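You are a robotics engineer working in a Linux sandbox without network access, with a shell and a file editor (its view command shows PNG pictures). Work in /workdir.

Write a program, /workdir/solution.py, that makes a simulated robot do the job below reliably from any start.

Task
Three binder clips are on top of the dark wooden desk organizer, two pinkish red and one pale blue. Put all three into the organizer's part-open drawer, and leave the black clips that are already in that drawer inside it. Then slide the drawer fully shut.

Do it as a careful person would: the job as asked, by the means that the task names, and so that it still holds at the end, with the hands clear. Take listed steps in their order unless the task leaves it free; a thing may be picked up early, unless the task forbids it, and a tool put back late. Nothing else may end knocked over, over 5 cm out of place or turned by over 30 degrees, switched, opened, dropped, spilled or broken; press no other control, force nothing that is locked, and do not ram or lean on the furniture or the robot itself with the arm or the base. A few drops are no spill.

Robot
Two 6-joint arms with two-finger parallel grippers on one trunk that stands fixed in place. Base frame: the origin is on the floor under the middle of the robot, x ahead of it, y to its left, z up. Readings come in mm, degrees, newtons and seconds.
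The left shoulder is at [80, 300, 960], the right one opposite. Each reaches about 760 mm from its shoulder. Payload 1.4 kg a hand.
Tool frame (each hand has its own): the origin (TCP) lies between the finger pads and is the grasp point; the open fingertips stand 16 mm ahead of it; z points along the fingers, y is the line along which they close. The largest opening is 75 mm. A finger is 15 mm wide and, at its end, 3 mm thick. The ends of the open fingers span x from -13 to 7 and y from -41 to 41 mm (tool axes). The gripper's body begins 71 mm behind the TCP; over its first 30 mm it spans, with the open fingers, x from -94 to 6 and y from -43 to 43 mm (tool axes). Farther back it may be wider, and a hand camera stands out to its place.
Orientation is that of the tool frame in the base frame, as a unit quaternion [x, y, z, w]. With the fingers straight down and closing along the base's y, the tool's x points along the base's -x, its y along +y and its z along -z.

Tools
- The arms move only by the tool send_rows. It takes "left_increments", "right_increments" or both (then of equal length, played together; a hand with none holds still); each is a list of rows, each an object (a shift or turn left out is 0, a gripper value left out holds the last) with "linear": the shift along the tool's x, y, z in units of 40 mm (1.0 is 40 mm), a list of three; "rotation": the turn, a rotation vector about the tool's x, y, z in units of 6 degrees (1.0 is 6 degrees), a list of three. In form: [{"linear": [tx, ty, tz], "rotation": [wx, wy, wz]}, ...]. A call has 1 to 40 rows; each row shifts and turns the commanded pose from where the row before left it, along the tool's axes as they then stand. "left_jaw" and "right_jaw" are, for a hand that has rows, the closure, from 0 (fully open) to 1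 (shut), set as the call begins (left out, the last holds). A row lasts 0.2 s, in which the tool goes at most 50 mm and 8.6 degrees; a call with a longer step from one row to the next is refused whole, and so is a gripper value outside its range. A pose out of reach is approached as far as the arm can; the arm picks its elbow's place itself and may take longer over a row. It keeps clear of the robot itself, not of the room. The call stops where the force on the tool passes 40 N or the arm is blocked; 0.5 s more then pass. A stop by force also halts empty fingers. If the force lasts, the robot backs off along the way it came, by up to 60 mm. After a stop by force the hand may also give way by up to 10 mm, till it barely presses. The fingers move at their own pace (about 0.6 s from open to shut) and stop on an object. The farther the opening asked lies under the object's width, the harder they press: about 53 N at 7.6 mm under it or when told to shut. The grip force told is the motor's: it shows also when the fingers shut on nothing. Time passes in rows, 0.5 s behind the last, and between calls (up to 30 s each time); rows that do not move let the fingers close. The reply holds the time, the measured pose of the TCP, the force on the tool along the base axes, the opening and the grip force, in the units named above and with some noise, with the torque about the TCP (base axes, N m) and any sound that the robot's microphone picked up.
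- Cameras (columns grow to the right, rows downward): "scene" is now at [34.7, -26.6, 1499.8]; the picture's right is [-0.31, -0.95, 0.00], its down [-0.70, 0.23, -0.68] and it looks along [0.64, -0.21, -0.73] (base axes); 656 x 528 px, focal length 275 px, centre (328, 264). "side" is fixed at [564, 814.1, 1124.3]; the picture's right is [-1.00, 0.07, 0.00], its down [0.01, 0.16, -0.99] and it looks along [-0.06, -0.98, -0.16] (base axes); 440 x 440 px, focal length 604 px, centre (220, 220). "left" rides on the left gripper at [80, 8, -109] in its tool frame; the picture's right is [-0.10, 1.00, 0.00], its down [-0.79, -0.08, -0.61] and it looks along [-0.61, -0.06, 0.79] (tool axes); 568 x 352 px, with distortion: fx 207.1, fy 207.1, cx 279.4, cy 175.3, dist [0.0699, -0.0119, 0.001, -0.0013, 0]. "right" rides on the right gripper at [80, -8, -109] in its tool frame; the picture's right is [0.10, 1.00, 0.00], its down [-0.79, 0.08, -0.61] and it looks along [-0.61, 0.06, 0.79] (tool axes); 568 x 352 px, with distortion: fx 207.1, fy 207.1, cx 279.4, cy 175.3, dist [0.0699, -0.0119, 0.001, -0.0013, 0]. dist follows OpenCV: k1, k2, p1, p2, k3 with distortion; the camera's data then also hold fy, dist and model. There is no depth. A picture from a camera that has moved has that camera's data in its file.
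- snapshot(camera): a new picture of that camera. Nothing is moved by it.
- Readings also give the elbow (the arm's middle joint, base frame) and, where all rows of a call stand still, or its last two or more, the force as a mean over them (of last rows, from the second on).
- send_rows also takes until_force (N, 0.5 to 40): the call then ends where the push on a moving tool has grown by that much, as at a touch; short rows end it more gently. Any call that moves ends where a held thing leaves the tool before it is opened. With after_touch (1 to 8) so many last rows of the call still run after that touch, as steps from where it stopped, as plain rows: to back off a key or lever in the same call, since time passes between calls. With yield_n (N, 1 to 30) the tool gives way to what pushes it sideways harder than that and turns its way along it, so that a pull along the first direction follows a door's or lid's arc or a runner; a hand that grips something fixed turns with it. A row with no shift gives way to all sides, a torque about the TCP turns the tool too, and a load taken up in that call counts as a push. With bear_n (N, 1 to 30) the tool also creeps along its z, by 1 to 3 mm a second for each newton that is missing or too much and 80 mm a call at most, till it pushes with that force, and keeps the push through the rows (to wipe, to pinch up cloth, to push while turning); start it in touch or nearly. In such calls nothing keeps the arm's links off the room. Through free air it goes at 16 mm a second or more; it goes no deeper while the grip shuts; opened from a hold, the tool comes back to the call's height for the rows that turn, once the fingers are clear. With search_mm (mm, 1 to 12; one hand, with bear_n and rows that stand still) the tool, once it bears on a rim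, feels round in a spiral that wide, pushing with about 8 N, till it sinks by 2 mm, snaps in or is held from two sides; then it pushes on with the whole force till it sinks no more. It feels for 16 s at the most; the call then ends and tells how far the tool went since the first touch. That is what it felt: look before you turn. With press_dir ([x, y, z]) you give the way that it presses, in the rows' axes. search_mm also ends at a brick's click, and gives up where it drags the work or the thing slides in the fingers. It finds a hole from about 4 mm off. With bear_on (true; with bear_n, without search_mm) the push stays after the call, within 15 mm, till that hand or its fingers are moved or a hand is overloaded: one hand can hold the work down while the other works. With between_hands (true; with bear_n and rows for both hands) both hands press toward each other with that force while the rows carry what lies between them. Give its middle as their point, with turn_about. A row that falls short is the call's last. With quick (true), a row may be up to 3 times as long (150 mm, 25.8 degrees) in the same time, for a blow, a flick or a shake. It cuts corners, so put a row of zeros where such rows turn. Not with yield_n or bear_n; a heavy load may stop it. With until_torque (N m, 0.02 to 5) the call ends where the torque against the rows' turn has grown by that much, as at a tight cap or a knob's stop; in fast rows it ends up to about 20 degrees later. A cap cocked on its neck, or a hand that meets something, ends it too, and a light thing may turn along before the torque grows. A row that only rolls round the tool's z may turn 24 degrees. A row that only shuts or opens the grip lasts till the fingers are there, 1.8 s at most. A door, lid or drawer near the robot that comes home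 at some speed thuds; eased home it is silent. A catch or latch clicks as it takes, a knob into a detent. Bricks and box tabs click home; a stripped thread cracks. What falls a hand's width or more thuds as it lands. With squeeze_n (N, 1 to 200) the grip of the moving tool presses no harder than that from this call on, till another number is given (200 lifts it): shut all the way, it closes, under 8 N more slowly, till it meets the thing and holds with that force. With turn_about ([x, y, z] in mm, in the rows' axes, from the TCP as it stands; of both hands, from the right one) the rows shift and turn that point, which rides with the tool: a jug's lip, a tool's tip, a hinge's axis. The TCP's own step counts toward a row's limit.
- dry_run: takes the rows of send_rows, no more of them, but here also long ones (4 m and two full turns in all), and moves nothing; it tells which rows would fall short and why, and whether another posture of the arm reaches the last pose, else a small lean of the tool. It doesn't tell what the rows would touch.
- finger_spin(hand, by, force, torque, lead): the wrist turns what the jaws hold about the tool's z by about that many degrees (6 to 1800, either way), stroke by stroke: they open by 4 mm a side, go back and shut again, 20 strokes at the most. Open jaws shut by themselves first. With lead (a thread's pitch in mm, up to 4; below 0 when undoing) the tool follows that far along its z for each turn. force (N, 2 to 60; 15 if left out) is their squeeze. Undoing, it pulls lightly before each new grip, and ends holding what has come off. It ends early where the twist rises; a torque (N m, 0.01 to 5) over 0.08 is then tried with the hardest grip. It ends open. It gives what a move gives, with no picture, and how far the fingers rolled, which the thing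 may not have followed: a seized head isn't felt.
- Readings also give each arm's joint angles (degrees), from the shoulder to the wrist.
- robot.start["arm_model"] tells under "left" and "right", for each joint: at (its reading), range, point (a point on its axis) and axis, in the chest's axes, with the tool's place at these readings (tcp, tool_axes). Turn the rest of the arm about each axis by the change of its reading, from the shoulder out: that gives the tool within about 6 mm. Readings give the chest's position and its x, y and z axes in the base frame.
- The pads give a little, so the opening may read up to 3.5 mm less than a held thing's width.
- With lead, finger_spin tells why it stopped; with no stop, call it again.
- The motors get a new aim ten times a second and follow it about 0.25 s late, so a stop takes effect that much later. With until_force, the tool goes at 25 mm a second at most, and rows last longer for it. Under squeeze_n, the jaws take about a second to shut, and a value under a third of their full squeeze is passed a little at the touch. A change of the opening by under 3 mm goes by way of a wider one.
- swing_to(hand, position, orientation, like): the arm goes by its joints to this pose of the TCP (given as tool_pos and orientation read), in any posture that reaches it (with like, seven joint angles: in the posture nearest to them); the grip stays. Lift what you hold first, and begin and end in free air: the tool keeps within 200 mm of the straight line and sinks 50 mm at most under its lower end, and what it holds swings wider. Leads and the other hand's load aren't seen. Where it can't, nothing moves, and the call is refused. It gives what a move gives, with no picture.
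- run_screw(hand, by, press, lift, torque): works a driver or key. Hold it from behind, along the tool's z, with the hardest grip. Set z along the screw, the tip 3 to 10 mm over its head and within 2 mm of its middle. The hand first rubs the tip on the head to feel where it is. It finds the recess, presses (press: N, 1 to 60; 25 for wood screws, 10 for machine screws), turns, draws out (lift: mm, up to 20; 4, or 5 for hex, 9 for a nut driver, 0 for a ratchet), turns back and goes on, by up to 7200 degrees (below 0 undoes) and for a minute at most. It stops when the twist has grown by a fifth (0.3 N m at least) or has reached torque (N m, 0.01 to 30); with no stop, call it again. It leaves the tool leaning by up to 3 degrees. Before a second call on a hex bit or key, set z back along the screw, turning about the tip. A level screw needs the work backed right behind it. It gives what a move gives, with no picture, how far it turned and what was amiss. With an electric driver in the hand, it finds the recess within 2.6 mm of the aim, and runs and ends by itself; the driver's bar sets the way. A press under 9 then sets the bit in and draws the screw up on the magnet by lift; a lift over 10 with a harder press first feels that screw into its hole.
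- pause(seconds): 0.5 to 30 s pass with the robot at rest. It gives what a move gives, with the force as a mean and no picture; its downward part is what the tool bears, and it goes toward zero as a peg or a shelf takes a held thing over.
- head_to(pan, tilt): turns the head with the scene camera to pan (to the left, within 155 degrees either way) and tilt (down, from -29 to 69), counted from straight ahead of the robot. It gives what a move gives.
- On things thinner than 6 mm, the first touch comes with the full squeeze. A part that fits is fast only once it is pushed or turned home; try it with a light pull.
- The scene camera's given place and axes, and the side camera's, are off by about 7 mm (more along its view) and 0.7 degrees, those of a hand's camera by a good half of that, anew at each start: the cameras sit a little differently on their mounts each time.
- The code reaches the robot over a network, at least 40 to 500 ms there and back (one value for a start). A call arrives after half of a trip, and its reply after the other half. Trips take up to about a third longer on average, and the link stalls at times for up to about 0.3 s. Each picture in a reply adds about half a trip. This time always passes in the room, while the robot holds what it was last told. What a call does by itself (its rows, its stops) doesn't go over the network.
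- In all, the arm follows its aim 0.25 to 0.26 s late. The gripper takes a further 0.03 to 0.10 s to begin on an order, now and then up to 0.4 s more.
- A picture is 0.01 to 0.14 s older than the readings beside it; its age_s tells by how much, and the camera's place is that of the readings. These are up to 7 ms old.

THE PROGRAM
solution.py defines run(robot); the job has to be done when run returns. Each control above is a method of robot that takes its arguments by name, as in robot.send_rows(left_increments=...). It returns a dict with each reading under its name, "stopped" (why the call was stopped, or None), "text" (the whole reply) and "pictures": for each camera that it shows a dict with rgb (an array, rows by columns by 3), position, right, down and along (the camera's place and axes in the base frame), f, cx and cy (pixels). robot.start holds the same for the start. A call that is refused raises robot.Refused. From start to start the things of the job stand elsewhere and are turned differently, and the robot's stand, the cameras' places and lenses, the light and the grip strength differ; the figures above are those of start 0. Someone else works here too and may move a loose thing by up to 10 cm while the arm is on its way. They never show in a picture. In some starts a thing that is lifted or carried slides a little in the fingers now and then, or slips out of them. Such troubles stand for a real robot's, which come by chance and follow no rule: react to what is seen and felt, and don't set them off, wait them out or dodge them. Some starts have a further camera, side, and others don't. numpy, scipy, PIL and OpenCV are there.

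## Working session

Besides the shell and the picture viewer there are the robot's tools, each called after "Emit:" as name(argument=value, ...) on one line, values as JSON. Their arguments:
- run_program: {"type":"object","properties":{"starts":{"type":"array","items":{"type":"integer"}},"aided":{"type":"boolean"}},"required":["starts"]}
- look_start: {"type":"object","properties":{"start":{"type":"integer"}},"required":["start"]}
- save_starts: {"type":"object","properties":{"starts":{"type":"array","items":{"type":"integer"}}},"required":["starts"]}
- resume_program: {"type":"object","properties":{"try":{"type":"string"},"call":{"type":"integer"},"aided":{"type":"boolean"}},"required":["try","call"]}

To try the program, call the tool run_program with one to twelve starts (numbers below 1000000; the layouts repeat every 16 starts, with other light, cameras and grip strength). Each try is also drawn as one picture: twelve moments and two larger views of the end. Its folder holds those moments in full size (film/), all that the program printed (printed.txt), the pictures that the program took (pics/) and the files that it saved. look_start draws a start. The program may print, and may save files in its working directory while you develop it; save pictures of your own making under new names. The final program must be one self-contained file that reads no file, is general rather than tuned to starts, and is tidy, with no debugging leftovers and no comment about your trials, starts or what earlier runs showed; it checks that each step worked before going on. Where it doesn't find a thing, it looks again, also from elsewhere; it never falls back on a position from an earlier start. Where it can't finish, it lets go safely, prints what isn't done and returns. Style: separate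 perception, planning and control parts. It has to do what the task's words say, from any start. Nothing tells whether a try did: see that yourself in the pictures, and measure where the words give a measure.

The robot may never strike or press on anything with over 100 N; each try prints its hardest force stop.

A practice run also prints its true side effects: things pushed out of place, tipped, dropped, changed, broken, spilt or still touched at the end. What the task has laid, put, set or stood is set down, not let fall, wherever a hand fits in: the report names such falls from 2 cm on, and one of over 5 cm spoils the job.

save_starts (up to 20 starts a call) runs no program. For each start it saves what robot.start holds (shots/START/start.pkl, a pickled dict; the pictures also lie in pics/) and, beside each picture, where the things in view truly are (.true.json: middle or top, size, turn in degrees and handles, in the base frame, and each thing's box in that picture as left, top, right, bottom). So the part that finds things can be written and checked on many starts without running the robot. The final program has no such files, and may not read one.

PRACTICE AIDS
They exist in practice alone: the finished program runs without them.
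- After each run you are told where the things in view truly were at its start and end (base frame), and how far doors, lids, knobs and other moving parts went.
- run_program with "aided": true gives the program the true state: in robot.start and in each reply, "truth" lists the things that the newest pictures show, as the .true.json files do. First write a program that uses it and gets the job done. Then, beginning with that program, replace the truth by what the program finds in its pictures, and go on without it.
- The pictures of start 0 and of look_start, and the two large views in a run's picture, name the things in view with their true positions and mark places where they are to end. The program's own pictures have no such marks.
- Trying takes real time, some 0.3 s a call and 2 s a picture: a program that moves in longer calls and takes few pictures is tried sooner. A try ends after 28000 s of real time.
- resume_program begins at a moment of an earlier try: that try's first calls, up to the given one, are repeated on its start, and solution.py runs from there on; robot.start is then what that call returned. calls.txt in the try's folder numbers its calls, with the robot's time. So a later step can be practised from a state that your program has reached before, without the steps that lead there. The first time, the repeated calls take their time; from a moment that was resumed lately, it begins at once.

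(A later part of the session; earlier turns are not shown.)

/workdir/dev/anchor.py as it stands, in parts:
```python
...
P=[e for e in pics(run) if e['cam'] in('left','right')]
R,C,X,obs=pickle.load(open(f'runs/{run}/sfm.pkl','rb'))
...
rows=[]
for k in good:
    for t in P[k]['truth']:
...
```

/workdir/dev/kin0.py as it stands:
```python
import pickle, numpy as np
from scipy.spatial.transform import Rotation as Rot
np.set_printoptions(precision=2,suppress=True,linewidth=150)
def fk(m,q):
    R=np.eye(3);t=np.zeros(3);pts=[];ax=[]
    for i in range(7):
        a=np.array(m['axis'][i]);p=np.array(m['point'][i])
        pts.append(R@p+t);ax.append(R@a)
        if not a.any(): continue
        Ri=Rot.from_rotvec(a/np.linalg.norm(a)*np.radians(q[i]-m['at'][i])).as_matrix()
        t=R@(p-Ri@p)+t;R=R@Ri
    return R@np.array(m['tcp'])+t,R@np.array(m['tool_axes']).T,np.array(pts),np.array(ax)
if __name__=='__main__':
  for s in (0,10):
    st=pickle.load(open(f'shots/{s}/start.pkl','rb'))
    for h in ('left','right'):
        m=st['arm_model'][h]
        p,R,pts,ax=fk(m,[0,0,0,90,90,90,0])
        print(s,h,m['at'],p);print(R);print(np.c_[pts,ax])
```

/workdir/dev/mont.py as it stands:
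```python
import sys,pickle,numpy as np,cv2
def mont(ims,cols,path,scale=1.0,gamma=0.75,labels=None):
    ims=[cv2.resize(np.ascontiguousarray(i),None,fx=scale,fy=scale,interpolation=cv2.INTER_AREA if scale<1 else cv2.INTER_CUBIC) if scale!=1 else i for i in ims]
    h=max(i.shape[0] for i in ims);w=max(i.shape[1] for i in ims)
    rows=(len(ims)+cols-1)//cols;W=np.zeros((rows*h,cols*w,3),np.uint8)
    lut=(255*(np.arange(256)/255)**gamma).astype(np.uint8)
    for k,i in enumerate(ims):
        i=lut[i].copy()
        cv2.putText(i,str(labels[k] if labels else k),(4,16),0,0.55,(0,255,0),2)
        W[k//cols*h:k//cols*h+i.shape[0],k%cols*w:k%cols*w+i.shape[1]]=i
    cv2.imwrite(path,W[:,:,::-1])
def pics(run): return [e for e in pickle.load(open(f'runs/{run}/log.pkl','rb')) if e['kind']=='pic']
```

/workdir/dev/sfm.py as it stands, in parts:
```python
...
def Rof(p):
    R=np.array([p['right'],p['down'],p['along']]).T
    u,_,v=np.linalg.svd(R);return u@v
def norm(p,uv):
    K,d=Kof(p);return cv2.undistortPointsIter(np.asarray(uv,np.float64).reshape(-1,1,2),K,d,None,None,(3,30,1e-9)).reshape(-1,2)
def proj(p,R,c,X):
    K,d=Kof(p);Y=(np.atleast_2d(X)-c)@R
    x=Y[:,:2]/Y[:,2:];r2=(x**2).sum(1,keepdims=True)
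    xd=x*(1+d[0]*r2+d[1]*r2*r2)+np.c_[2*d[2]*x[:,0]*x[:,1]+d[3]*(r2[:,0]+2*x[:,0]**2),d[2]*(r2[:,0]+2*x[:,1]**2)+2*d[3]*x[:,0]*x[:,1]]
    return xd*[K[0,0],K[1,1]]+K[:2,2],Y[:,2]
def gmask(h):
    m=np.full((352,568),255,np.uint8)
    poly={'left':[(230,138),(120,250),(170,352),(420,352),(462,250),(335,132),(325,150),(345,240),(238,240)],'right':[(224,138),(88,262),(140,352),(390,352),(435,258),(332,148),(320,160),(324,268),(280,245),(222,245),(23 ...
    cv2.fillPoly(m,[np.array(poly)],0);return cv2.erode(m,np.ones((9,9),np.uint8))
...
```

View /workdir/v/a.png

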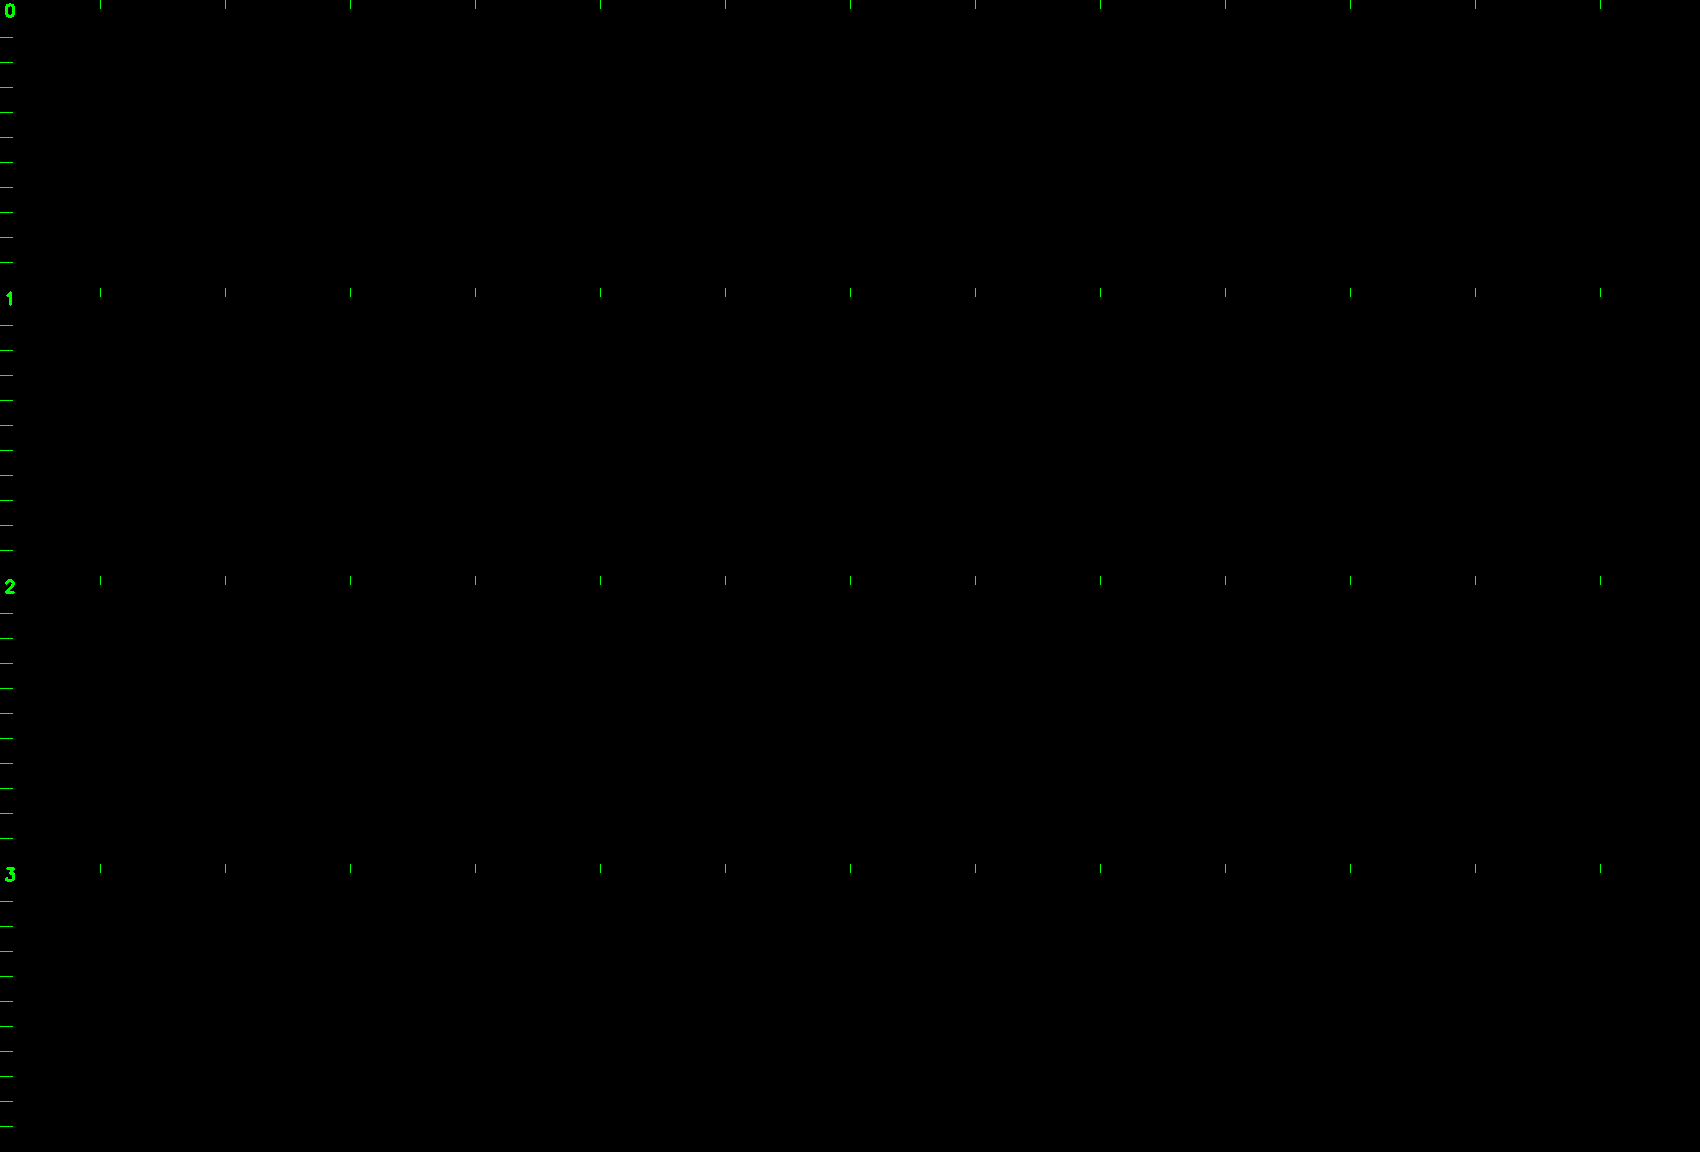

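```bash
cd /workdir; ls runs/004_start0/pics | grep -c true; python3 - <<'E'
import re
s=open('dev/anchor.py').read()
a=s.index('for k in good:');b=s.index('desk=')
s=s[:a]+'''TR=[([618,109,840],41,-2,'r'),([587,21,840],41,-131,'r'),([673,59,840],32,-47,'b')]
for k in good:
    im=P[k]['pic']['rgb'].astype(float)
    for c,L,a,col in TR:
        a=np.radians(a);M=np.array([[np.cos(a),-np.sin(a),0],[np.sin(a),np.cos(a),0],[0,0,1]])
        pts=np.array([[s*L/2,w*9.5,0] for s in(1,-1) for w in (1,-1)]+[[s*L/2,0,18] for s in (1,-1)])@M.T+c
        uv,z=proj(P[k]['pic'],R[k],C[k],pts)
        if z.min()<30 or uv.min()<8 or uv[:,0].max()>560 or uv[:,1].max()>142: continue
        m=(im[...,0]>95)&(im[...,0]>2.0*im[...,1])&(im[...,2]>0.75*im[...,1]) if col=='r' else (im[...,2]>1.4*im[...,0])&(im[...,2]>60)
        n,lb,st,ce=cv2.connectedComponentsWithStats(m.astype(np.uint8))
        A=cv2.contourArea(cv2.convexHull(uv.astype(np.float32)))
        cand=[j for j in range(1,n) if 0.7*A<st[j,4]<1.3*A and np.linalg.norm(ce[j]-uv.mean(0))<20]
        if len(cand)==1:
            j=cand[0];rows.append((k,pts,np.array([st[j,0]-.5,st[j,1]-.5,st[j,0]+st[j,2]-.5,st[j,1]+st[j,3]-.5])))
'''+s[b:]
open('dev/anchor.py','w').write(s)
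E
python3 dev/anchor.py
```

```text
0
4 152
[ 5.48 -4.09 -0.76] [-0.1   0.15  7.69] 0.020345322166250457 0.2544243284965262 [-0.95 -1.01  0.4   0.17]
[[ -99.09  137.51  -45.96]
 [ -98.81  152.75  -32.11]
 [-143.33 -169.49  -26.63]
 [ -97.    126.5   -31.32]
 [-100.33  153.68  -27.68]
 [-101.17  135.59  -49.48]
 [-144.34 -156.64  -33.25]
 [ -95.34  153.24  -19.98]]
```

```bash
cd /workdir; cat > /tmp/t.py <<'E'
import sys; sys.path.insert(0,'dev')
from sfm import *
run='004_start0'
P=[e for e in pics(run) if e['cam'] in('left','right')]
R,C,X,obs=pickle.load(open(f'runs/{run}/sfm.pkl','rb'))
for k in (0,1,2,7,10,12,13,17,20,25):
    im=P[k]['pic']['rgb'].astype(float)
    m=(im[...,0]>95)&(im[...,0]>2.0*im[...,1])&(im[...,2]>0.75*im[...,1])
    n,lb,st,ce=cv2.connectedComponentsWithStats(m.astype(np.uint8))
    print(k,[ (ce[j].round(1).tolist(),int(st[j,4]),np.median(im[lb==j],0).tolist()) for j in range(1,n) if st[j,4]>60 and ce[j,1]<200], proj(P[k]['pic'],R[k],C[k],np.array([[618,109,848],[587,21,848]]))[0].ravel())
E
python3 /tmp/t.py
```

```text
0 [([181.9, 134.4], 75, [148.0, 45.0, 36.0])] [255.76 145.72 193.35 135.93]
1 [([157.5, 114.2], 439, [164.0, 48.0, 37.0])] [251.18 130.67 167.68 117.65]
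2 [([203.6, 121.3], 525, [159.0, 49.0, 39.0])] [299.91 115.86 212.88 122.45]
7 [] [310.67 124.89 217.75 104.31]
10 [] [511.65  47.78 366.81  88.11]
12 [] [342.05 204.84 273.26 206.39]
13 [] [326.31 145.18 274.44 150.02]
17 [([465.1, 183.3], 374, [106.0, 26.0, 21.0])] [470.42 182.4  426.08 164.45]
20 [] [339.72 205.11 316.76 180.67]
25 [([309.0, 130.2], 257, [109.0, 25.0, 20.0])] [315.65 130.75 276.87  90.02]
```

```bash
cd /workdir; sed -i 's/(im\[...,0\]>95)&(im\[...,0\]>2.0\*im\[...,1\])&(im\[...,2\]>0.75\*im\[...,1\])/(im[...,0]>65)\&(im[...,0]>2.7*im[...,1])\&(im[...,2]>0.55*im[...,1])/; s/0.7\*A<st\[j,4\]<1.3\*A/0.6*A<st[j,4]<1.4*A/; s/uv.mean(0))<20/uv.mean(0))<25/; s/uv\[:,1\].max()>142/(uv[:,1].max()>142 and uv[:,0].max()>110 and uv[:,0].min()<440 and not (uv[:,0].min()>240 and uv[:,0].max()<318 and uv[:,1].max()<230))/' dev/anchor.py; python3 dev/anchor.py
```

```text
23 152
[-0.4   4.14 -1.3 ] [-0.04  0.22  0.68] 0.014499463512963457 0.3782725102931863 [-0.12 -0.32 -0.17  0.74]
[[ -89.98  149.95  -46.33]
 [ -87.84  164.95  -32.55]
 [-170.98 -165.48  -29.74]
 [-170.91 -147.64  -27.25]
 [ -89.25  138.82  -31.79]
 [ -89.23  166.05  -28.14]
 [ -92.28  148.32  -49.83]
 [-170.36 -134.83  -33.82]
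 [ -84.35  165.    -20.49]]
```

View /workdir/v/a.png

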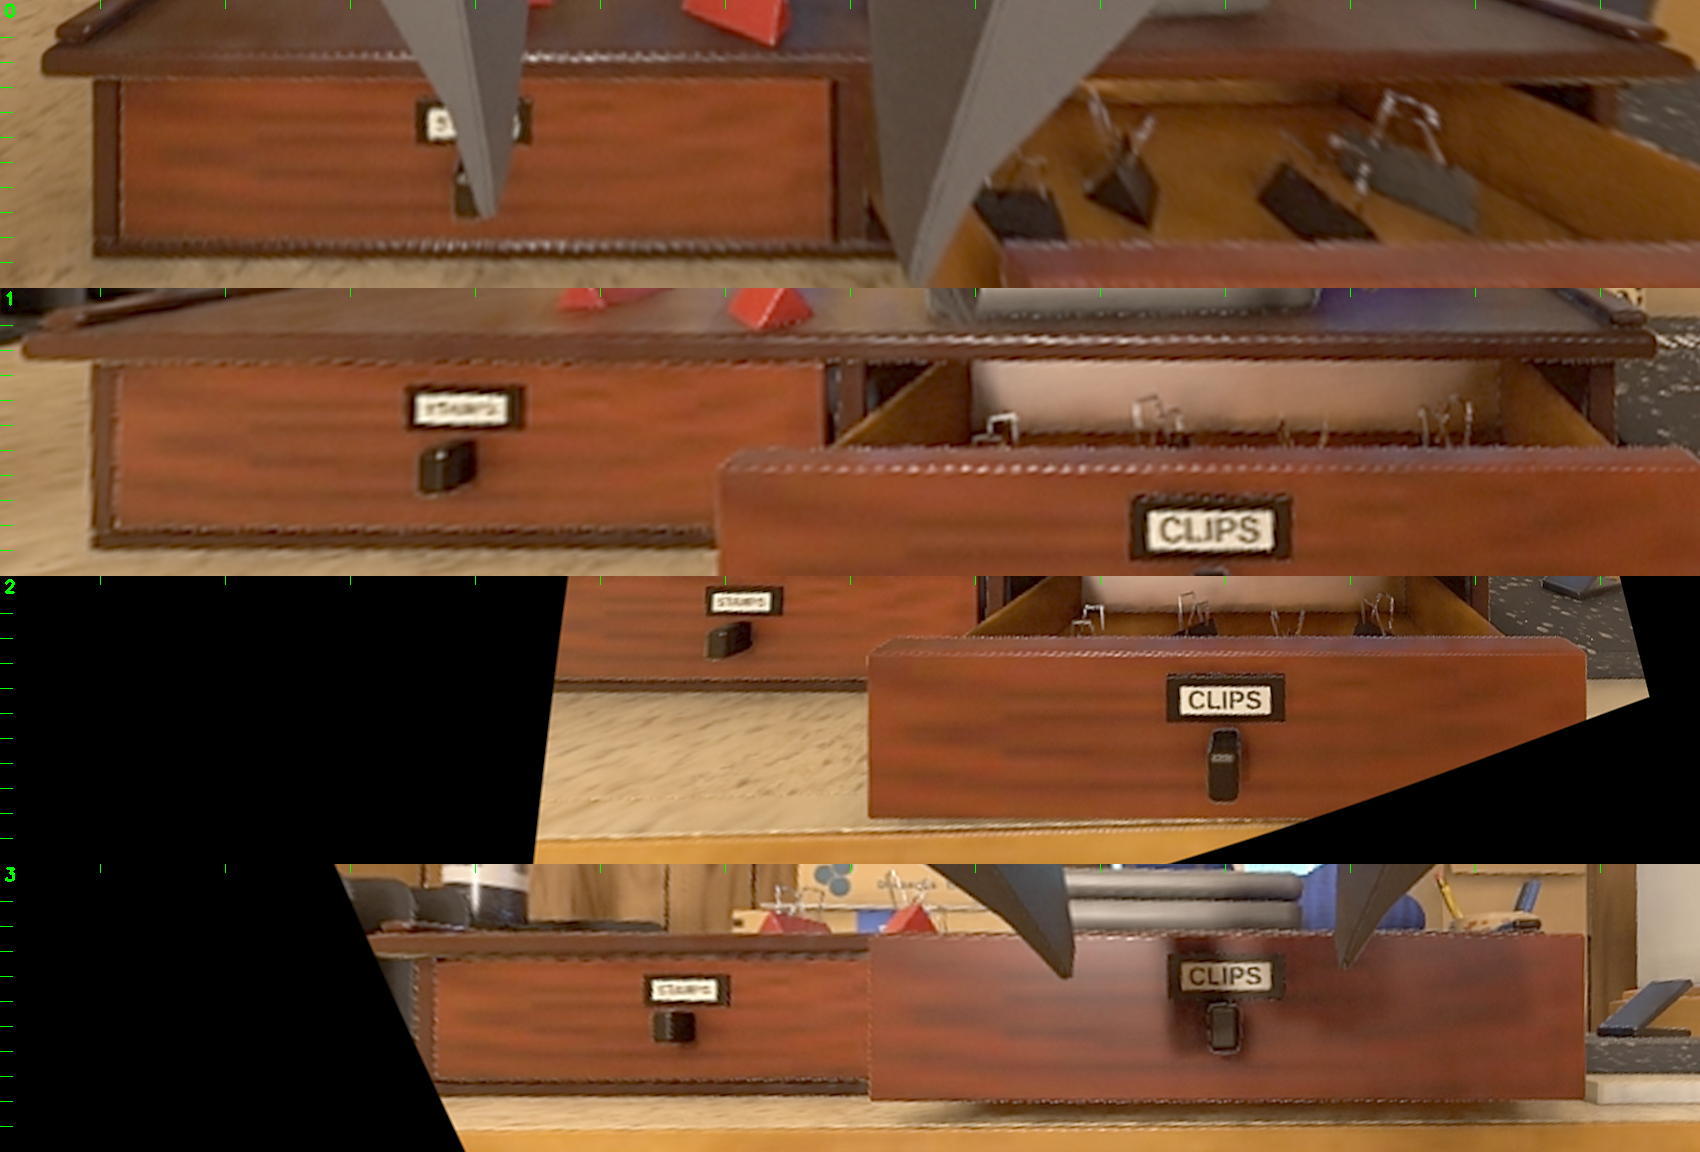

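```bash
cd /workdir; cat > dev/calfit.py <<'E'
import sys; sys.path.insert(0,'dev')
from sfm import *
from kin0 import fk
from scipy.optimize import least_squares
run='004_start0'
P=[e for e in pics(run) if e['cam'] in('left','right')]
Ro,Co,Xo,good=pickle.load(open(f'runs/{run}/anch.pkl','rb'))
a=np.radians(-1.6);O=np.array([[np.cos(a),-np.sin(a),0],[np.sin(a),np.cos(a),0],[0,0,1]]);oc=np.array([655,-23,840.])
R=O@Ro;C=Co@O.T+oc
st=pickle.load(open('shots/0/start.pkl','rb'));J=[0,1,3,4,5,6]
for h in('left','right'):
    m=st['arm_model'][h];ks=[k for k in good if P[k]['h']==h]
    print([ (fk(m,P[k]['q'])[0]+[0,0,960]-P[k]['p']).round(1).tolist() for k in ks[:4]])
    print([ ((P[k]['pic']['position']-P[k]['p'])@P[k]['R']).round(1).tolist() for k in ks[:3]])
    def res(x,mode):
        o=[]
        for k in ks:
            e=P[k];p,Rr,pts,ax=fk(m,e['q']);d=np.zeros(7);d[J]=x[:6]
            tq=np.array([np.cross(pts[5]+(p-pts[5])*0.3-pts[j],[0,0,-1])@ax[j] for j in J])/400
            if mode: d[J]+=x[12:18]*tq
            p2,R2,_,_=fk(m,e['q']+d);dR=R2@Rr.T
            c=p2+[0,0,960]+dR@(e['pic']['position']-p-[0,0,960])+R2@x[6:9]
            Rc=dR@Rof(e['pic'])@Rot.from_rotvec(np.radians(x[9:12])).as_matrix()
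            o.append(np.r_[(c-C[k])/1.0,np.degrees(Rot.from_matrix(Rc@R[k].T).as_rotvec())/0.2])
        return np.r_[np.ravel(o),x/np.r_[[3]*6,[3]*3,[.4]*3,[2]*6]]
    for mode in (0,1):
        s=least_squares(res,np.zeros(18),args=(mode,),loss='soft_l1');r=s.fun[:-18].reshape(-1,6)*[1,1,1,.2,.2,.2]
        print(h,mode,s.x,'rms',r.std(0))
    print(np.c_[ks,r])
E
python3 dev/calfit.py
```

```text
[[0.2, 0.3, -0.2], [0.0, 0.1, -0.5], [0.1, -0.1, 0.4], [-0.0, -0.0, 0.2]]
[[80.6, 7.7, -109.4], [80.3, 7.8, -109.3], [80.5, 7.2, -109.2]]
left 0 [-0.68  1.92 -2.17  3.64  0.28  0.92 -6.18 -1.27 -3.62  0.2   0.07  0.08  0.    0.    0.    0.    0.    0.  ] rms [0.94 2.83 1.31 0.2  0.09 0.22]
left 1 [-0.67  1.43 -2.69  3.55  0.29  0.93 -6.38 -1.28 -3.17  0.22  0.07  0.08  0.    0.33  0.75  0.57  0.16  0.14] rms [0.92 2.86 1.34 0.2  0.05 0.22]
[[ 0.   -0.49 -0.55 -0.14  0.03  0.02 -0.11]
 [ 1.    0.14  2.64 -0.51  0.15  0.02  0.14]
 [ 2.   -0.81 -1.5  -0.18  0.07 -0.01 -0.26]
 [ 3.   -0.67  4.79  1.03  0.35 -0.03  0.36]
 [ 7.   -0.92  0.05  0.13 -0.05  0.04  0.01]
 [ 8.   -1.    0.54 -0.71  0.05  0.04 -0.16]
 [ 9.   -2.69  4.61 -0.35 -0.16 -0.03 -0.16]
 [10.    0.2  -3.75 -0.44 -0.37 -0.12 -0.38]
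 [12.    0.75 -1.99  0.22 -0.35 -0.06  0.2 ]
 [13.    0.41 -4.17  4.26 -0.01  0.03  0.17]
 [14.    0.31  0.69 -0.36  0.03  0.04  0.17]]
[[0.1, -0.2, -0.3], [-0.0, -0.4, 0.1], [0.3, 0.0, 0.4], [-0.1, 0.0, -0.1]]
[[80.6, -7.5, -109.6], [80.7, -7.6, -109.8], [80.7, -7.3, -109.7]]
right 0 [ 0.17 -1.54  1.78 -3.57 -0.13 -4.47  8.84  7.97 -7.55 -0.43 -0.16 -0.54  0.    0.    0.    0.    0.    0.  ] rms [0.5  2.07 2.66 0.26 0.12 0.17]
right 1 [ 0.29 -3.98  2.82 -4.05 -0.11 -4.37  6.75  8.07 -5.59 -0.24 -0.19 -0.6  -0.    1.6  -0.37  1.85 -0.11  0.33] rms [0.52 1.77 1.62 0.21 0.19 0.17]
[[15.    0.2  -0.04 -0.5  -0.18 -0.14  0.16]
 [16.    0.78  1.42  2.04 -0.22  0.07  0.23]
 [17.    1.28  1.14  1.92 -0.27  0.24 -0.14]
 [18.    0.47  3.36 -0.05 -0.08  0.09 -0.12]
 [19.    0.27  0.47  1.92 -0.15  0.12  0.02]
 [20.    0.66 -3.25  2.62  0.14  0.31  0.01]
 [21.   -0.22 -0.49 -1.17  0.07 -0.01 -0.25]
 [22.   -0.61 -0.42 -2.03  0.2  -0.15  0.04]
 [23.    0.03 -0.31 -1.31  0.34 -0.1   0.05]
 [24.    0.13 -2.23 -2.85  0.17 -0.18 -0.23]
 [25.   -0.6  -3.17 -0.09  0.42  0.46  0.3 ]
 [27.    0.72  0.68  0.31 -0.01  0.11  0.05]
 [30.    0.15 -0.02 -0.43 -0.18 -0.16  0.29]]
```

```bash
cd /workdir; python3 - <<'E'
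import sys; sys.path.insert(0,'dev')
from mont import *
ims=[]
for h in ('left','right'):
  for s in range(8):
    st=pickle.load(open(f'shots/{s}/start.pkl','rb'));ims.append(st['pictures'][h]['rgb'][120:260,170:400])
mont(ims,4,'v/a.png',scale=2)
E
```

```text
(no output)
```

View /workdir/v/a.png

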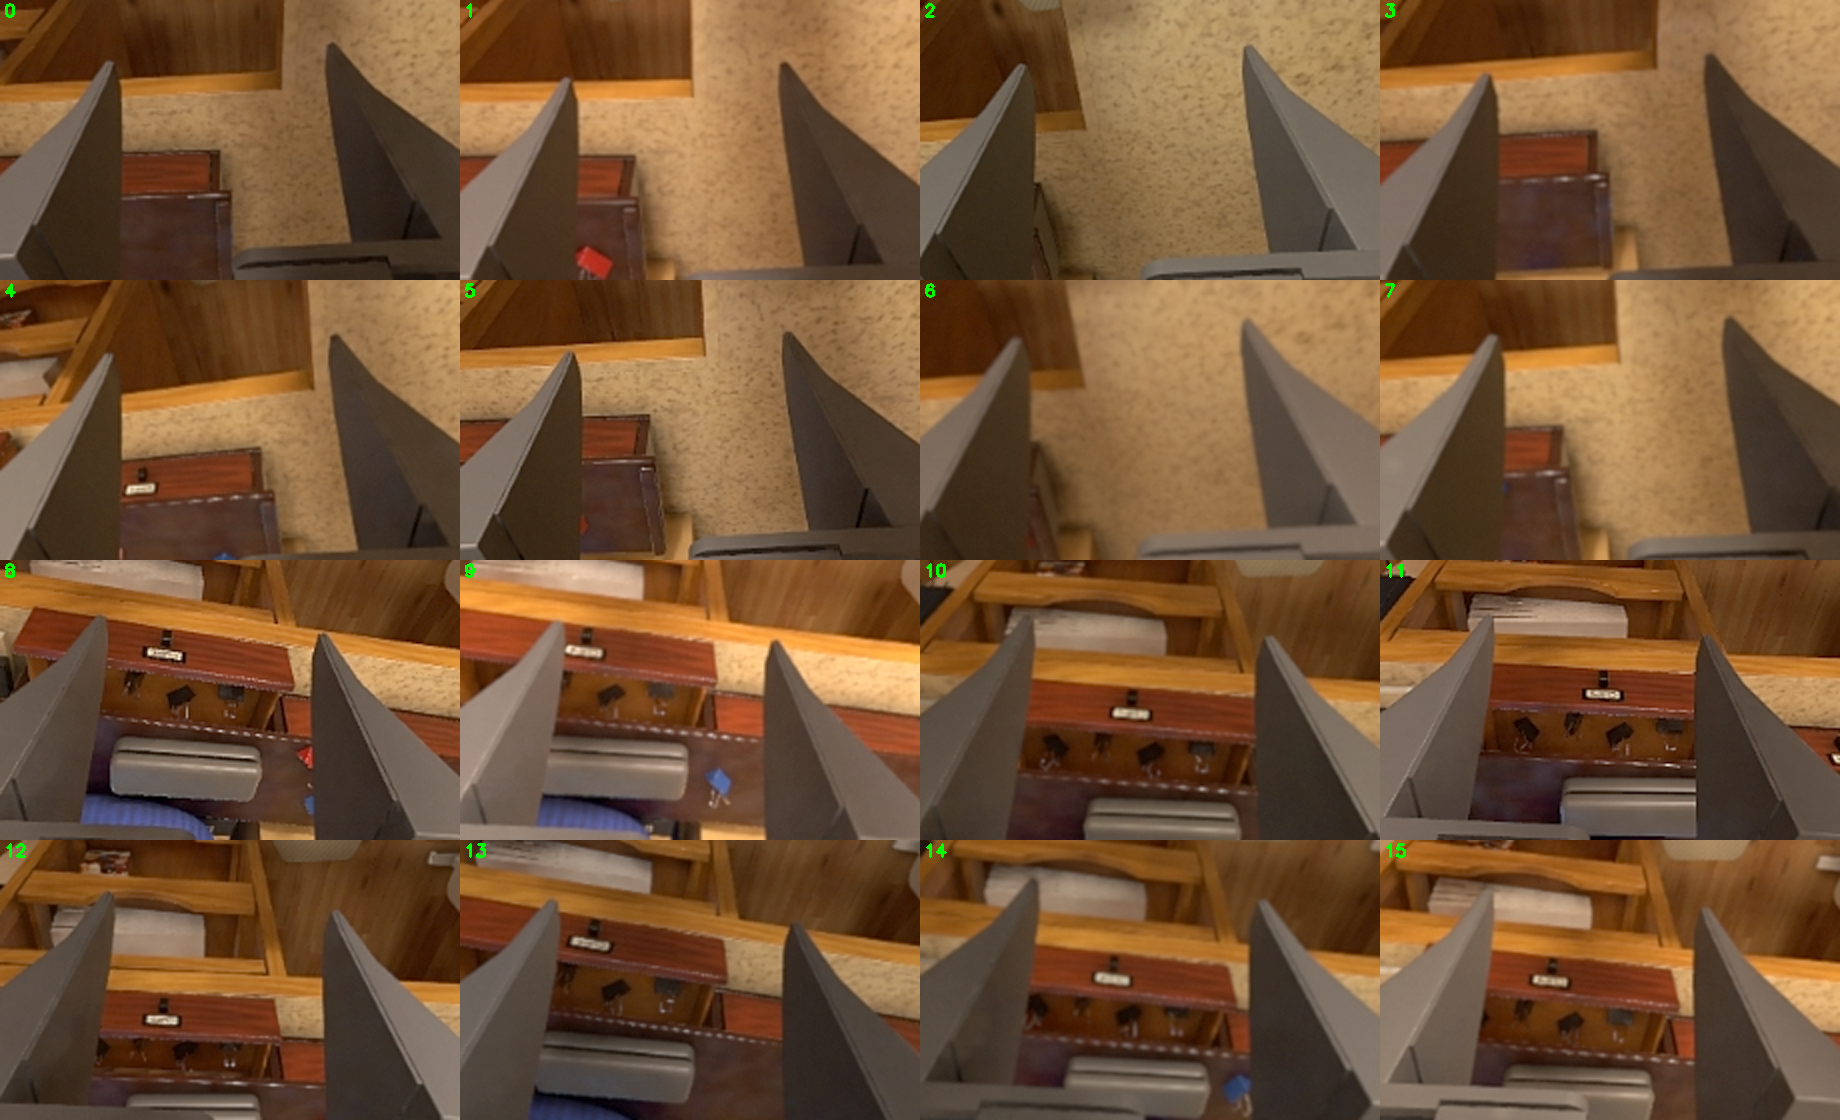

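```bash
cd /workdir; mkdir -p src; cat > src/a_geometry.py <<'E'
"""Put the three coloured binder clips into the desk organizer's drawer and shut it.

Lengths are in mm and angles in degrees. Unless a name says otherwise, places are given in the
organizer's frame: origin in the middle of its top, x toward its back, y to the left, z up.
"""
import itertools
from dataclasses import dataclass, replace

import cv2
import numpy as np
from scipy.ndimage import map_coordinates
from scipy.optimize import minimize
from scipy.spatial import ConvexHull
from scipy.spatial.transform import Rotation


# ======================================================================================
# Geometry
# ======================================================================================

UP = np.array([0.0, 0.0, 1.0])


class Trouble(Exception):
    """A step did not work."""


def unit(v):
    return v / np.maximum(np.linalg.norm(v, axis=-1, keepdims=True), 1e-9)


def wrap(angle, period=360.0):
    return (angle + period / 2) % period - period / 2


def turn(vector):
    """The rotation matrix of a rotation vector."""
    return Rotation.from_rotvec(np.array(vector, float), degrees=True).as_matrix()


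def turn_vector(matrix):
    return Rotation.from_matrix(matrix).as_rotvec(degrees=True)


def grid(*axes):
    return np.stack(np.meshgrid(*axes, indexing="ij"), -1).reshape(-1, len(axes)).astype(float)


def steps(low, high, step):
    return np.arange(low, high + step / 2, step, dtype=float)


class Pose:
    """A rigid placement: p is the origin, the columns of R are the axes."""

    def __init__(self, p=(0, 0, 0), R=np.eye(3)):
        self.p, self.R = np.array(p, float), np.array(R, float)

    def __call__(self, points):
        return np.asarray(points, float) @ self.R.T + self.p

    def __matmul__(self, other):
        return Pose(self(other.p), self.R @ other.R)

    def inverse(self):
        return Pose(-self.p @ self.R, self.R.T)

    def shifted(self, shift):
        return Pose(self.p + shift, self.R)

    def nudged(self, twist):
        """Shifted by twist[:3] and turned about its own origin by twist[3:]."""
        return Pose(self.p + twist[:3], turn(twist[3:]) @ self.R)

    def twist_to(self, other):
        return np.r_[other.p - self.p, turn_vector(other.R @ self.R.T)]

    def path_to(self, other, stride, swing):
        """Evenly spaced poses up to the other one, at most stride mm and swing degrees apart."""
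        twist = self.twist_to(other)
        count = int(max(1, np.ceil(np.linalg.norm(twist[:3]) / stride),
                        np.ceil(np.linalg.norm(twist[3:]) / swing)))
        return [self.nudged(twist * k / count) for k in range(1, count + 1)]


class Solid:
    """A convex body of one material, whose edges may be rounded."""

    def __init__(self, corners, material, radius=0.0, part="body"):
        self.corners, self.material = np.array(corners, float), material
        self.radius, self.part = radius, part
        hull = ConvexHull(self.corners)
        self.planes = np.unique(hull.equations.round(6) + 0.0, axis=0)
        on = np.abs(self.corners @ self.planes[:, :3].T + self.planes[:, 3]) < 1e-2
        self.edges = np.array([(*np.flatnonzero(on[:, a] & on[:, b]), a, b)
                               for a, b in itertools.combinations(range(len(self.planes)), 2)
                               if (on[:, a] & on[:, b]).sum() == 2])

    @classmethod
    def box(cls, x, y, z, material, radius=0.0, part="body"):
        sides = [(min(side) + radius, max(side) - radius) for side in (x, y, z)]
        return cls(grid(*sides), material, radius, part)

    def placed(self, pose):
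        other = object.__new__(Solid)
        other.__dict__.update(self.__dict__)
        normals = self.planes[:, :3] @ pose.R.T
        other.corners = pose(self.corners)
        other.planes = np.c_[normals, self.planes[:, 3] - normals @ pose.p]
        return other

    def gap(self, points):
        """About how far the points lie outside of it; below 0 inside."""
        beyond = points @ self.planes[:, :3].T + self.planes[:, 3]
        deepest = beyond.max(-1)
        return np.where(deepest > 0, np.linalg.norm(np.maximum(beyond, 0), axis=-1), deepest) - self.radius

    def hit(self, eye, rays):
        """How far each ray from the eye goes till it meets the body (inf if it never does)."""
        height = self.planes[:, :3] @ eye + self.planes[:, 3] - 0.7 * self.radius
        slope = rays @ self.planes[:, :3].T
        reach = -height / np.where(np.abs(slope) < 1e-9, 1e-9, slope)
        enter = np.where(slope < -1e-9, reach, -np.inf).max(1)
        leave = np.where(slope >= -1e-9, reach, np.inf).min(1)
        return np.where((enter < leave) & (enter > 0), enter, np.inf)

    def outline(self, eye, spacing):
        """Points on the silhouette seen from the eye, with the outward direction at each.

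        The spacing is an angle in radians."""
        facing = self.planes[:, :3] @ eye + self.planes[:, 3] > 0
        points, outward = [np.zeros((0, 3))], [np.zeros((0, 3))]
        for i, j, a, b in self.edges[facing[self.edges[:, 2]] != facing[self.edges[:, 3]]]:
            start, along = self.corners[i], self.corners[j] - self.corners[i]
            fine = start + np.linspace(0, 1, 41)[:, None] * along
            arc = np.r_[0, np.cumsum(np.linalg.norm(np.diff(unit(fine - eye), axis=0), axis=1))]
            count = int(round(arc[-1] / spacing))
            if count:
                share = np.interp((np.arange(count) + 0.5) / count * arc[-1], arc, np.linspace(0, 1, 41))
                normal = unit(np.cross(along, start - eye))
                normal *= np.sign(normal @ (start - self.corners.mean(0)))
                points.append(start + share[:, None] * along + self.radius * normal)
                outward.append(np.tile(normal, (count, 1)))
        return np.vstack(points), np.vstack(outward)


def first_hit(solids, eye, rays):
    """For each ray the index of the solid that it meets first (-1 for none) and the distance."""
    reach = np.array([solid.hit(eye, rays) for solid in solids])
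    return np.where(np.isfinite(reach.min(0)), reach.argmin(0), -1), reach.min(0)


E
cat > dev/m0.py <<'E'
import sys; sys.path.insert(0,'dev')
exec(open('src/a_geometry.py').read())
from mont import *
import sfm
from scipy.optimize import least_squares
COL={'dark':(55,33,28),'front':(105,38,18),'desk':(170,125,70),'inner':(70,36,9),'black':(22,16,10),'label':(220,190,140),'back':(160,110,55)}
D=dict(tx=95,txb=95,ty=317.5,tt=11,rimw=12,rimh=7,rimx=92,bx=86,by=301,fx=88,ft=10,fw=140,fy=149,fz0=-78,fz1=-13,lw=18,lz0=-38,lz1=-26,hw=23,hz0=-41,hz1=-23,open=80,sw=128,st=6,sz=-25,kx=106,kw=6,kz0=-59,kz1=-43,r=2.5,rf=1.5,lx=2.)
def model(d):
    g=type('o',(),d);B=Solid.box
    S=[B((-g.tx,g.txb),(-g.ty,g.ty),(-g.tt,0),'dark',g.r),B((-g.bx,g.bx),(0,g.by),(-90,-g.tt+3),'dark'),B((-g.bx,g.bx),(-g.by,-g.by+10),(-90,-g.tt+3),'dark'),B((-g.bx,g.bx),(-g.by,0),(-90,-81),'dark')]
    for s in(1,-1):
        S.append(B((-g.rimx,g.rimx),(s*g.ty,s*(g.ty-g.rimw)),(-1,g.rimh),'dark',g.r))
        o=0 if s>0 else -g.open;y=s*g.fy
        S+=[B((o-g.fx,o-g.fx+g.ft),(y-g.fw,y+g.fw),(g.fz0,g.fz1),'front',g.rf),B((o-g.fx-g.lx+.3,o-g.fx+1),(y-g.hw,y+g.hw),(g.hz0,g.hz1),'black'),B((o-g.fx-g.lx,o-g.fx),(y-g.lw,y+g.lw),(g.lz0,g.lz1),'label'),B((o-g.kx,o-g.fx+3),(y-g.kw,y+g.kw),(g.kz0,g.kz1),'black',2.5)]
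    x0=-g.open-g.fx+g.ft
    S+=[B((x0,x0+138),(-g.fy+s*g.sw,-g.fy+s*(g.sw+g.st)),(-78,g.sz),'inner') for s in(1,-1)]+[B((x0,x0+138),(-g.fy-g.sw,-g.fy+g.sw),(-78,-74),'inner')]
    S+=[B((-150,400),(-330,900),(-120,-90),'desk')]
    return S
WH=np.array([[.33,.33,.33],[1,-1,0],[.4,.4,-.8]])
def samples(S,eye,sp):
    out=[]
    for k,s in enumerate(S[:-1]):
        p,o=s.outline(eye,sp)
        if not len(p): continue
        d=np.linalg.norm(p-eye,axis=1,keepdims=True)
        a,_=first_hit(S,eye,unit(p-o*(0.008*d+0.5)-eye));b,rb=first_hit(S,eye,unit(p+o*(0.008*d+.5)-eye));b0,rb0=first_hit(S,eye,unit(p+o*0.3*(1+s.radius)-eye))
        for i in range(len(p)):
            if a[i]!=k or (b[i]>=0 and rb0[i]<d[i,0]-3-0.03*d[i,0]): continue
            m=S[b[i]].material if b[i]>=0 else 'back'
            if m==s.material or (b[i]<0 and p[i,1]<-30): continue
            out.append((k,*p[i],*o[i],*unit(WH@(np.array(COL[m])-COL[s.material]))))
    return np.array(out)
def measure(e,R,C,sm,rng):
    uv,z=sfm.proj(e['pic'],R,C,sm[:,1:4]);uv2,_=sfm.proj(e['pic'],R,C,sm[:,1:4]+0.1*sm[:,4:7])
    t=np.cross(sm[:,4:7],sm[:,1:4]-C);uv3,_=sfm.proj(e['pic'],R,C,sm[:,1:4]+0.1*unit(t));t=unit(uv3-uv);n=np.c_[-t[:,1],t[:,0]];n*=np.sign(((uv2-uv)*n).sum(1))[:,None]
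    Y=(sm[:,1:4]-C)@R
    ok=(z>20)&(np.hypot(Y[:,0],Y[:,1])<1.7*z)&(uv.min(1)>4)&(uv[:,0]<563)&(uv[:,1]<347);ok[ok]=sfm.gmask(e['cam'])[uv[ok,1].astype(int),uv[ok,0].astype(int)]>0
    im=cv2.GaussianBlur(e['pic']['rgb'].astype(np.float32),(0,0),.7)@WH.T
    s=np.arange(-rng-1,rng+1.01,.25);Q=uv[:,None,None]+s[None,:,None,None]*n[:,None,None]+np.arange(-2,3)[None,None,:,None]*t[:,None,None]
    pr=np.stack([map_coordinates(im[...,c],[Q[...,1],Q[...,0]],order=1,mode='nearest').mean(2) for c in range(3)],-1)
    g=np.einsum('nsc,nc->ns',pr[:,8:]-pr[:,:-8],sm[:,7:]);j=g.argmax(1);ok&=(g.max(1)>7)&(j>0)&(j<g.shape[1]-1)
    return ok,uv+n*s[4:-4][j][:,None],n,uv
if __name__=='__main__':
    run='004_start0';P=[e for e in pics(run) if e['cam'] in('left','right')];Ro,Co,Xo,good=pickle.load(open(f'runs/{run}/anch.pkl','rb'))
    good=[0,1,2,3,7,8,9,12,13,15,16,17,18,19,20,21,22,23,24,27]
    keys=[k for k in D if k not in('open','ty')];d=dict(D)
    for it,rng in enumerate((6,4,3,2.5,2,2)):
        S=model(d);Ss=[model({**d,k:d[k]+.2}) for k in keys];rowsA=[];rowsb=[]
        for n_,k in enumerate(good):
            sm=samples(S,Co[k],.02);ok,q,n,uv=measure(P[k],Ro[k],Co[k],sm,rng);sm,q,n,uv=sm[ok],q[ok],n[ok],uv[ok]
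            A=np.zeros((len(sm),len(keys)+6*len(good)+7));X=sm[:,1:4];o=sm[:,4:7];ki=sm[:,0].astype(int)
            f=lambda R,C,X:((sfm.proj(P[k]['pic'],R,C,X)[0]-uv)*n).sum(1)
            gain=f(Ro[k],Co[k],X+.01*o)/.01
            sup=lambda SS:np.array([(SS[a].corners@b).max()+SS[a].radius for a,b in zip(ki,o)])
            s0=sup(S)
            for j in range(len(keys)): A[:,j]=gain*(sup(Ss[j])-s0)/.2
            c0=len(keys)+6*n_
            for j in range(3):
                e=np.eye(3)[j]*.01;A[:,c0+j]=f(Ro[k],Co[k]+e,X)/.01;A[:,c0+3+j]=f(turn(e)@Ro[k],Co[k],X)/.01
                A[:,-7+j]=A[:,c0+j];A[:,-4+j]=f(turn(e)@Ro[k],turn(e)@Co[k],X)/.01
            A[:,-1]=f(Ro[k],Co[k]*1.0001,X)/.01
            rowsA.append(A);rowsb.append(((q-uv)*n).sum(1))
        A=np.vstack(rowsA);b=np.concatenate(rowsb);x=np.zeros(A.shape[1]);pw=np.r_[[1/1.]*len(keys),[1/.15,1/.15,1/.15,1/.02,1/.02,1/.02]*len(good),[1e-3]*7]**2
        for _ in range(8):
            r=b-A@x;w=1/(1+(r/(rng/5))**2);x=np.linalg.solve(A.T@(A*w[:,None])+np.diag(pw),A.T@(w*b))
        for j,k in enumerate(keys): d[k]+=x[j]
        for n_,k in enumerate(good):
            t=x[len(keys)+6*n_:][:6];Co[k]+=t[:3];Ro[k]=turn(t[3:])@Ro[k]
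        Ro=turn(x[-4:-1])@Ro;Co=Co@turn(x[-4:-1]).T*(1+x[-1]/100)+x[-7:-4]
        print(it,len(b),np.median(abs(r)).round(2),x[-7:])
    print({k:round(float(v),1) for k,v in d.items()})
    pickle.dump((Ro,Co,d),open(f'runs/{run}/anch2.pkl','wb'))
    ims=[]
    for k in (1,12,17,21):
        sm=samples(model(d),Co[k],.02);ok,q,n,uv=measure(P[k],Ro[k],Co[k],sm,2);im=cv2.resize(P[k]['pic']['rgb'],None,fx=1.6,fy=1.6,interpolation=cv2.INTER_CUBIC)
        for a,o in zip(uv,ok):
            if abs(a).max()<999: cv2.circle(im,tuple(((a+.5)*1.6*4-2).astype(int)),5,(0,255,0) if o else (255,0,255),-1,cv2.LINE_AA,2)
        ims.append(im[:420])
    mont(ims,2,'v/a.png')
E
time python3 dev/m0.py
```

```text
0 4443 0.3 [-2.22  0.6   1.01  0.04 -0.34  0.19 -0.02]
1 4071 0.27 [ 0.03  0.03  0.31 -0.03 -0.2  -0.04 -0.02]
2 3875 0.24 [0.42 0.02 0.02 0.03 0.02 0.02 0.02]
3 3843 0.24 [ 0.38 -0.01 -0.16  0.01  0.06  0.01  0.02]
4 3730 0.23 [ 0.3   0.01 -0.25  0.02  0.08  0.01 -0.  ]
5 3728 0.24 [ 0.18  0.   -0.19  0.01  0.04  0.01  0.  ]
{'tx': 94.9, 'txb': 94.5, 'ty': 317.5, 'tt': 12.6, 'rimw': 12.0, 'rimh': 6.3, 'rimx': 91.4, 'bx': 85.2, 'by': 305.2, 'fx': 89.9, 'ft': 13.8, 'fw': 141.2, 'fy': 150.5, 'fz0': -79.6, 'fz1': -13.0, 'lw': 17.2, 'lz0': -35.9, 'lz1': -26.2, 'hw': 22.9, 'hz0': -39.4, 'hz1': -21.6, 'open': 80.0, 'sw': 129.2, 'st': 5.8, 'sz': -29.2, 'kx': 102.3, 'kw': 5.3, 'kz0': -59.5, 'kz1': -41.8, 'r': 3.9, 'rf': 3.9, 'lx': 1.1}
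real	0m24.499s
user	0m23.856s
sys	0m1.520s
```

View /workdir/v/a.png

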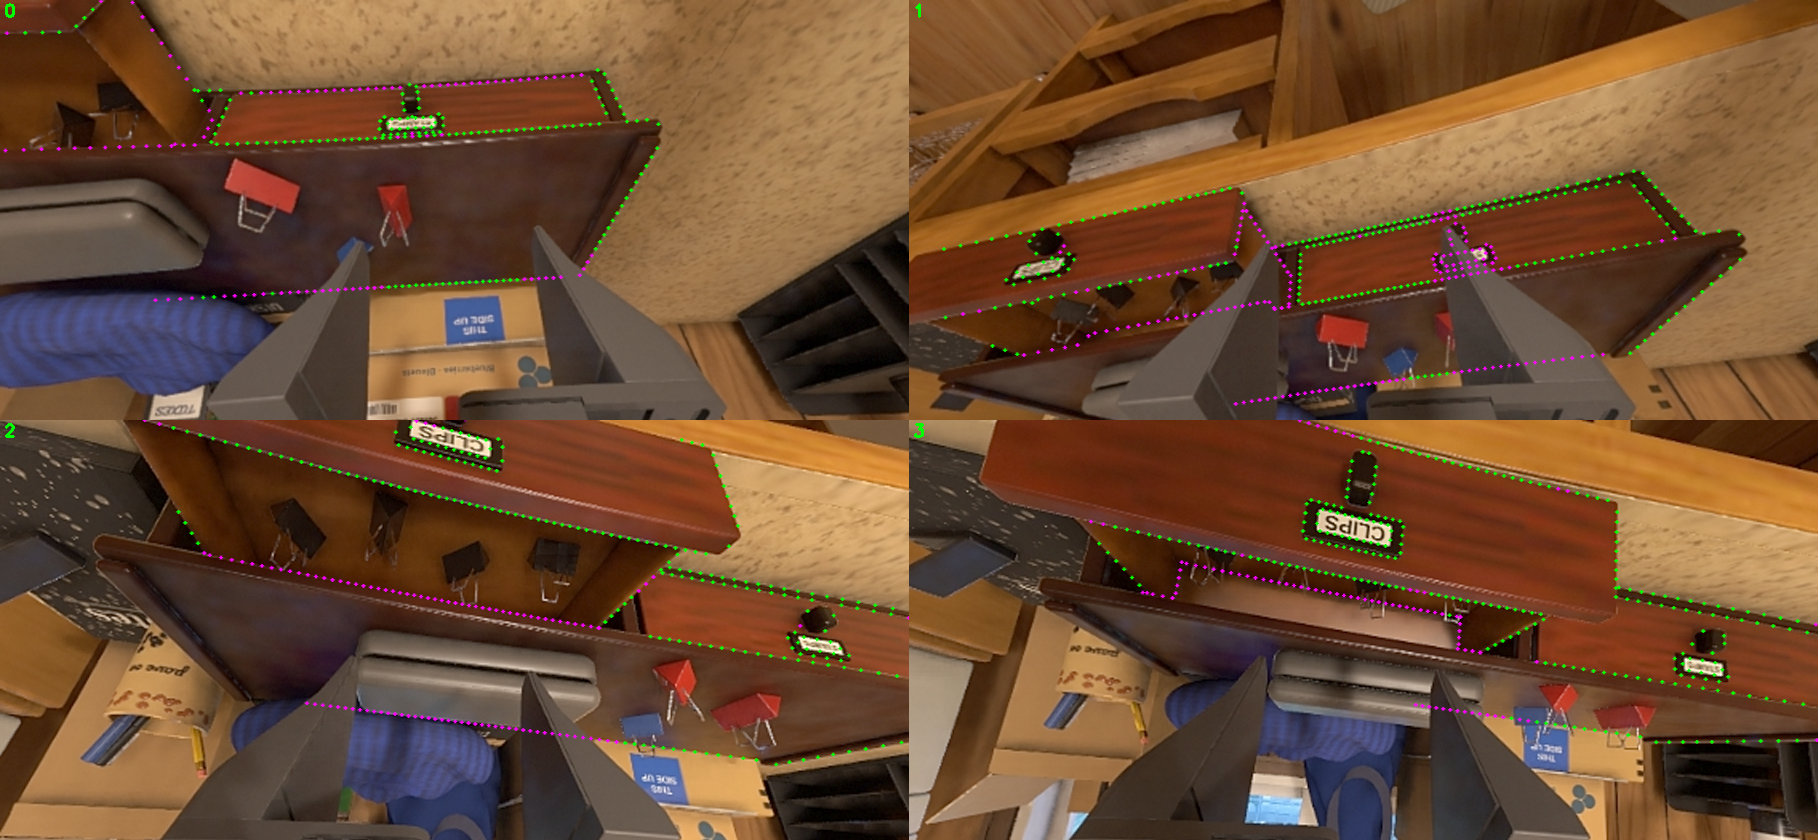

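```bash
cd /workdir; cat > /tmp/t.py <<'E'
import sys; sys.path.insert(0,'dev')
from sfm import *
from kin0 import fk
log=pickle.load(open('runs/003_start0/log.pkl','rb'));st=pickle.load(open('shots/0/start.pkl','rb'));m=st['arm_model']['left']
ims=[];last=None
for t,r in log:
    if 'left_joint angles' in r: last=r
    if t in('side0shut','side-90','side90shut'):
        q=np.array(last['left_joint angles']);q[[0,1,3,4,5,6]]+=[-0.68,1.92,-2.17,3.64,0.28,0.92]
        p,R,_,_=fk(m,q);p=p+[0,0,960]+R@[-6,-1,-3];pic=r['pictures']['side'];s=3.2
        a,o={'side0shut':([1,0,0],[-150,0,-170]),'side-90':([0,1,0],[5,-90,-170]),'side90shut':([0,1,0],[-5,-90,-170])}[t]
        I,J=np.meshgrid(np.arange(180*s)/s,np.arange(200*s)/s);W=np.array(o)+I[...,None]*np.array(a)+J[...,None]*np.array([0,0,1])
        uv,z=proj(pic,Rof(pic),pic['position'],W.reshape(-1,3)@R.T+p);uv=uv.reshape(I.shape+(2,)).astype(np.float32)
        im=cv2.remap(pic['rgb'],uv[...,0],uv[...,1],cv2.INTER_CUBIC)
        for k in range(0,200,10):
            for l in range(0,200,10): cv2.circle(im,(int(k*s),int(l*s)),1,(0,255,0) if (k+np.dot(o,a))%50 and (l-170)%50 else (255,0,0),-1)
        ims.append(im)
mont(ims,3,'v/a.png',gamma=.55)
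ims=[]
for h in('left','right'):
    A=np.mean([pickle.load(open(f'shots/{s}/start.pkl','rb'))['pictures'][h]['rgb'] for s in range(16)],0).astype(np.uint8)
E
python3 /tmp/t.py
```

```text
(no output)
```

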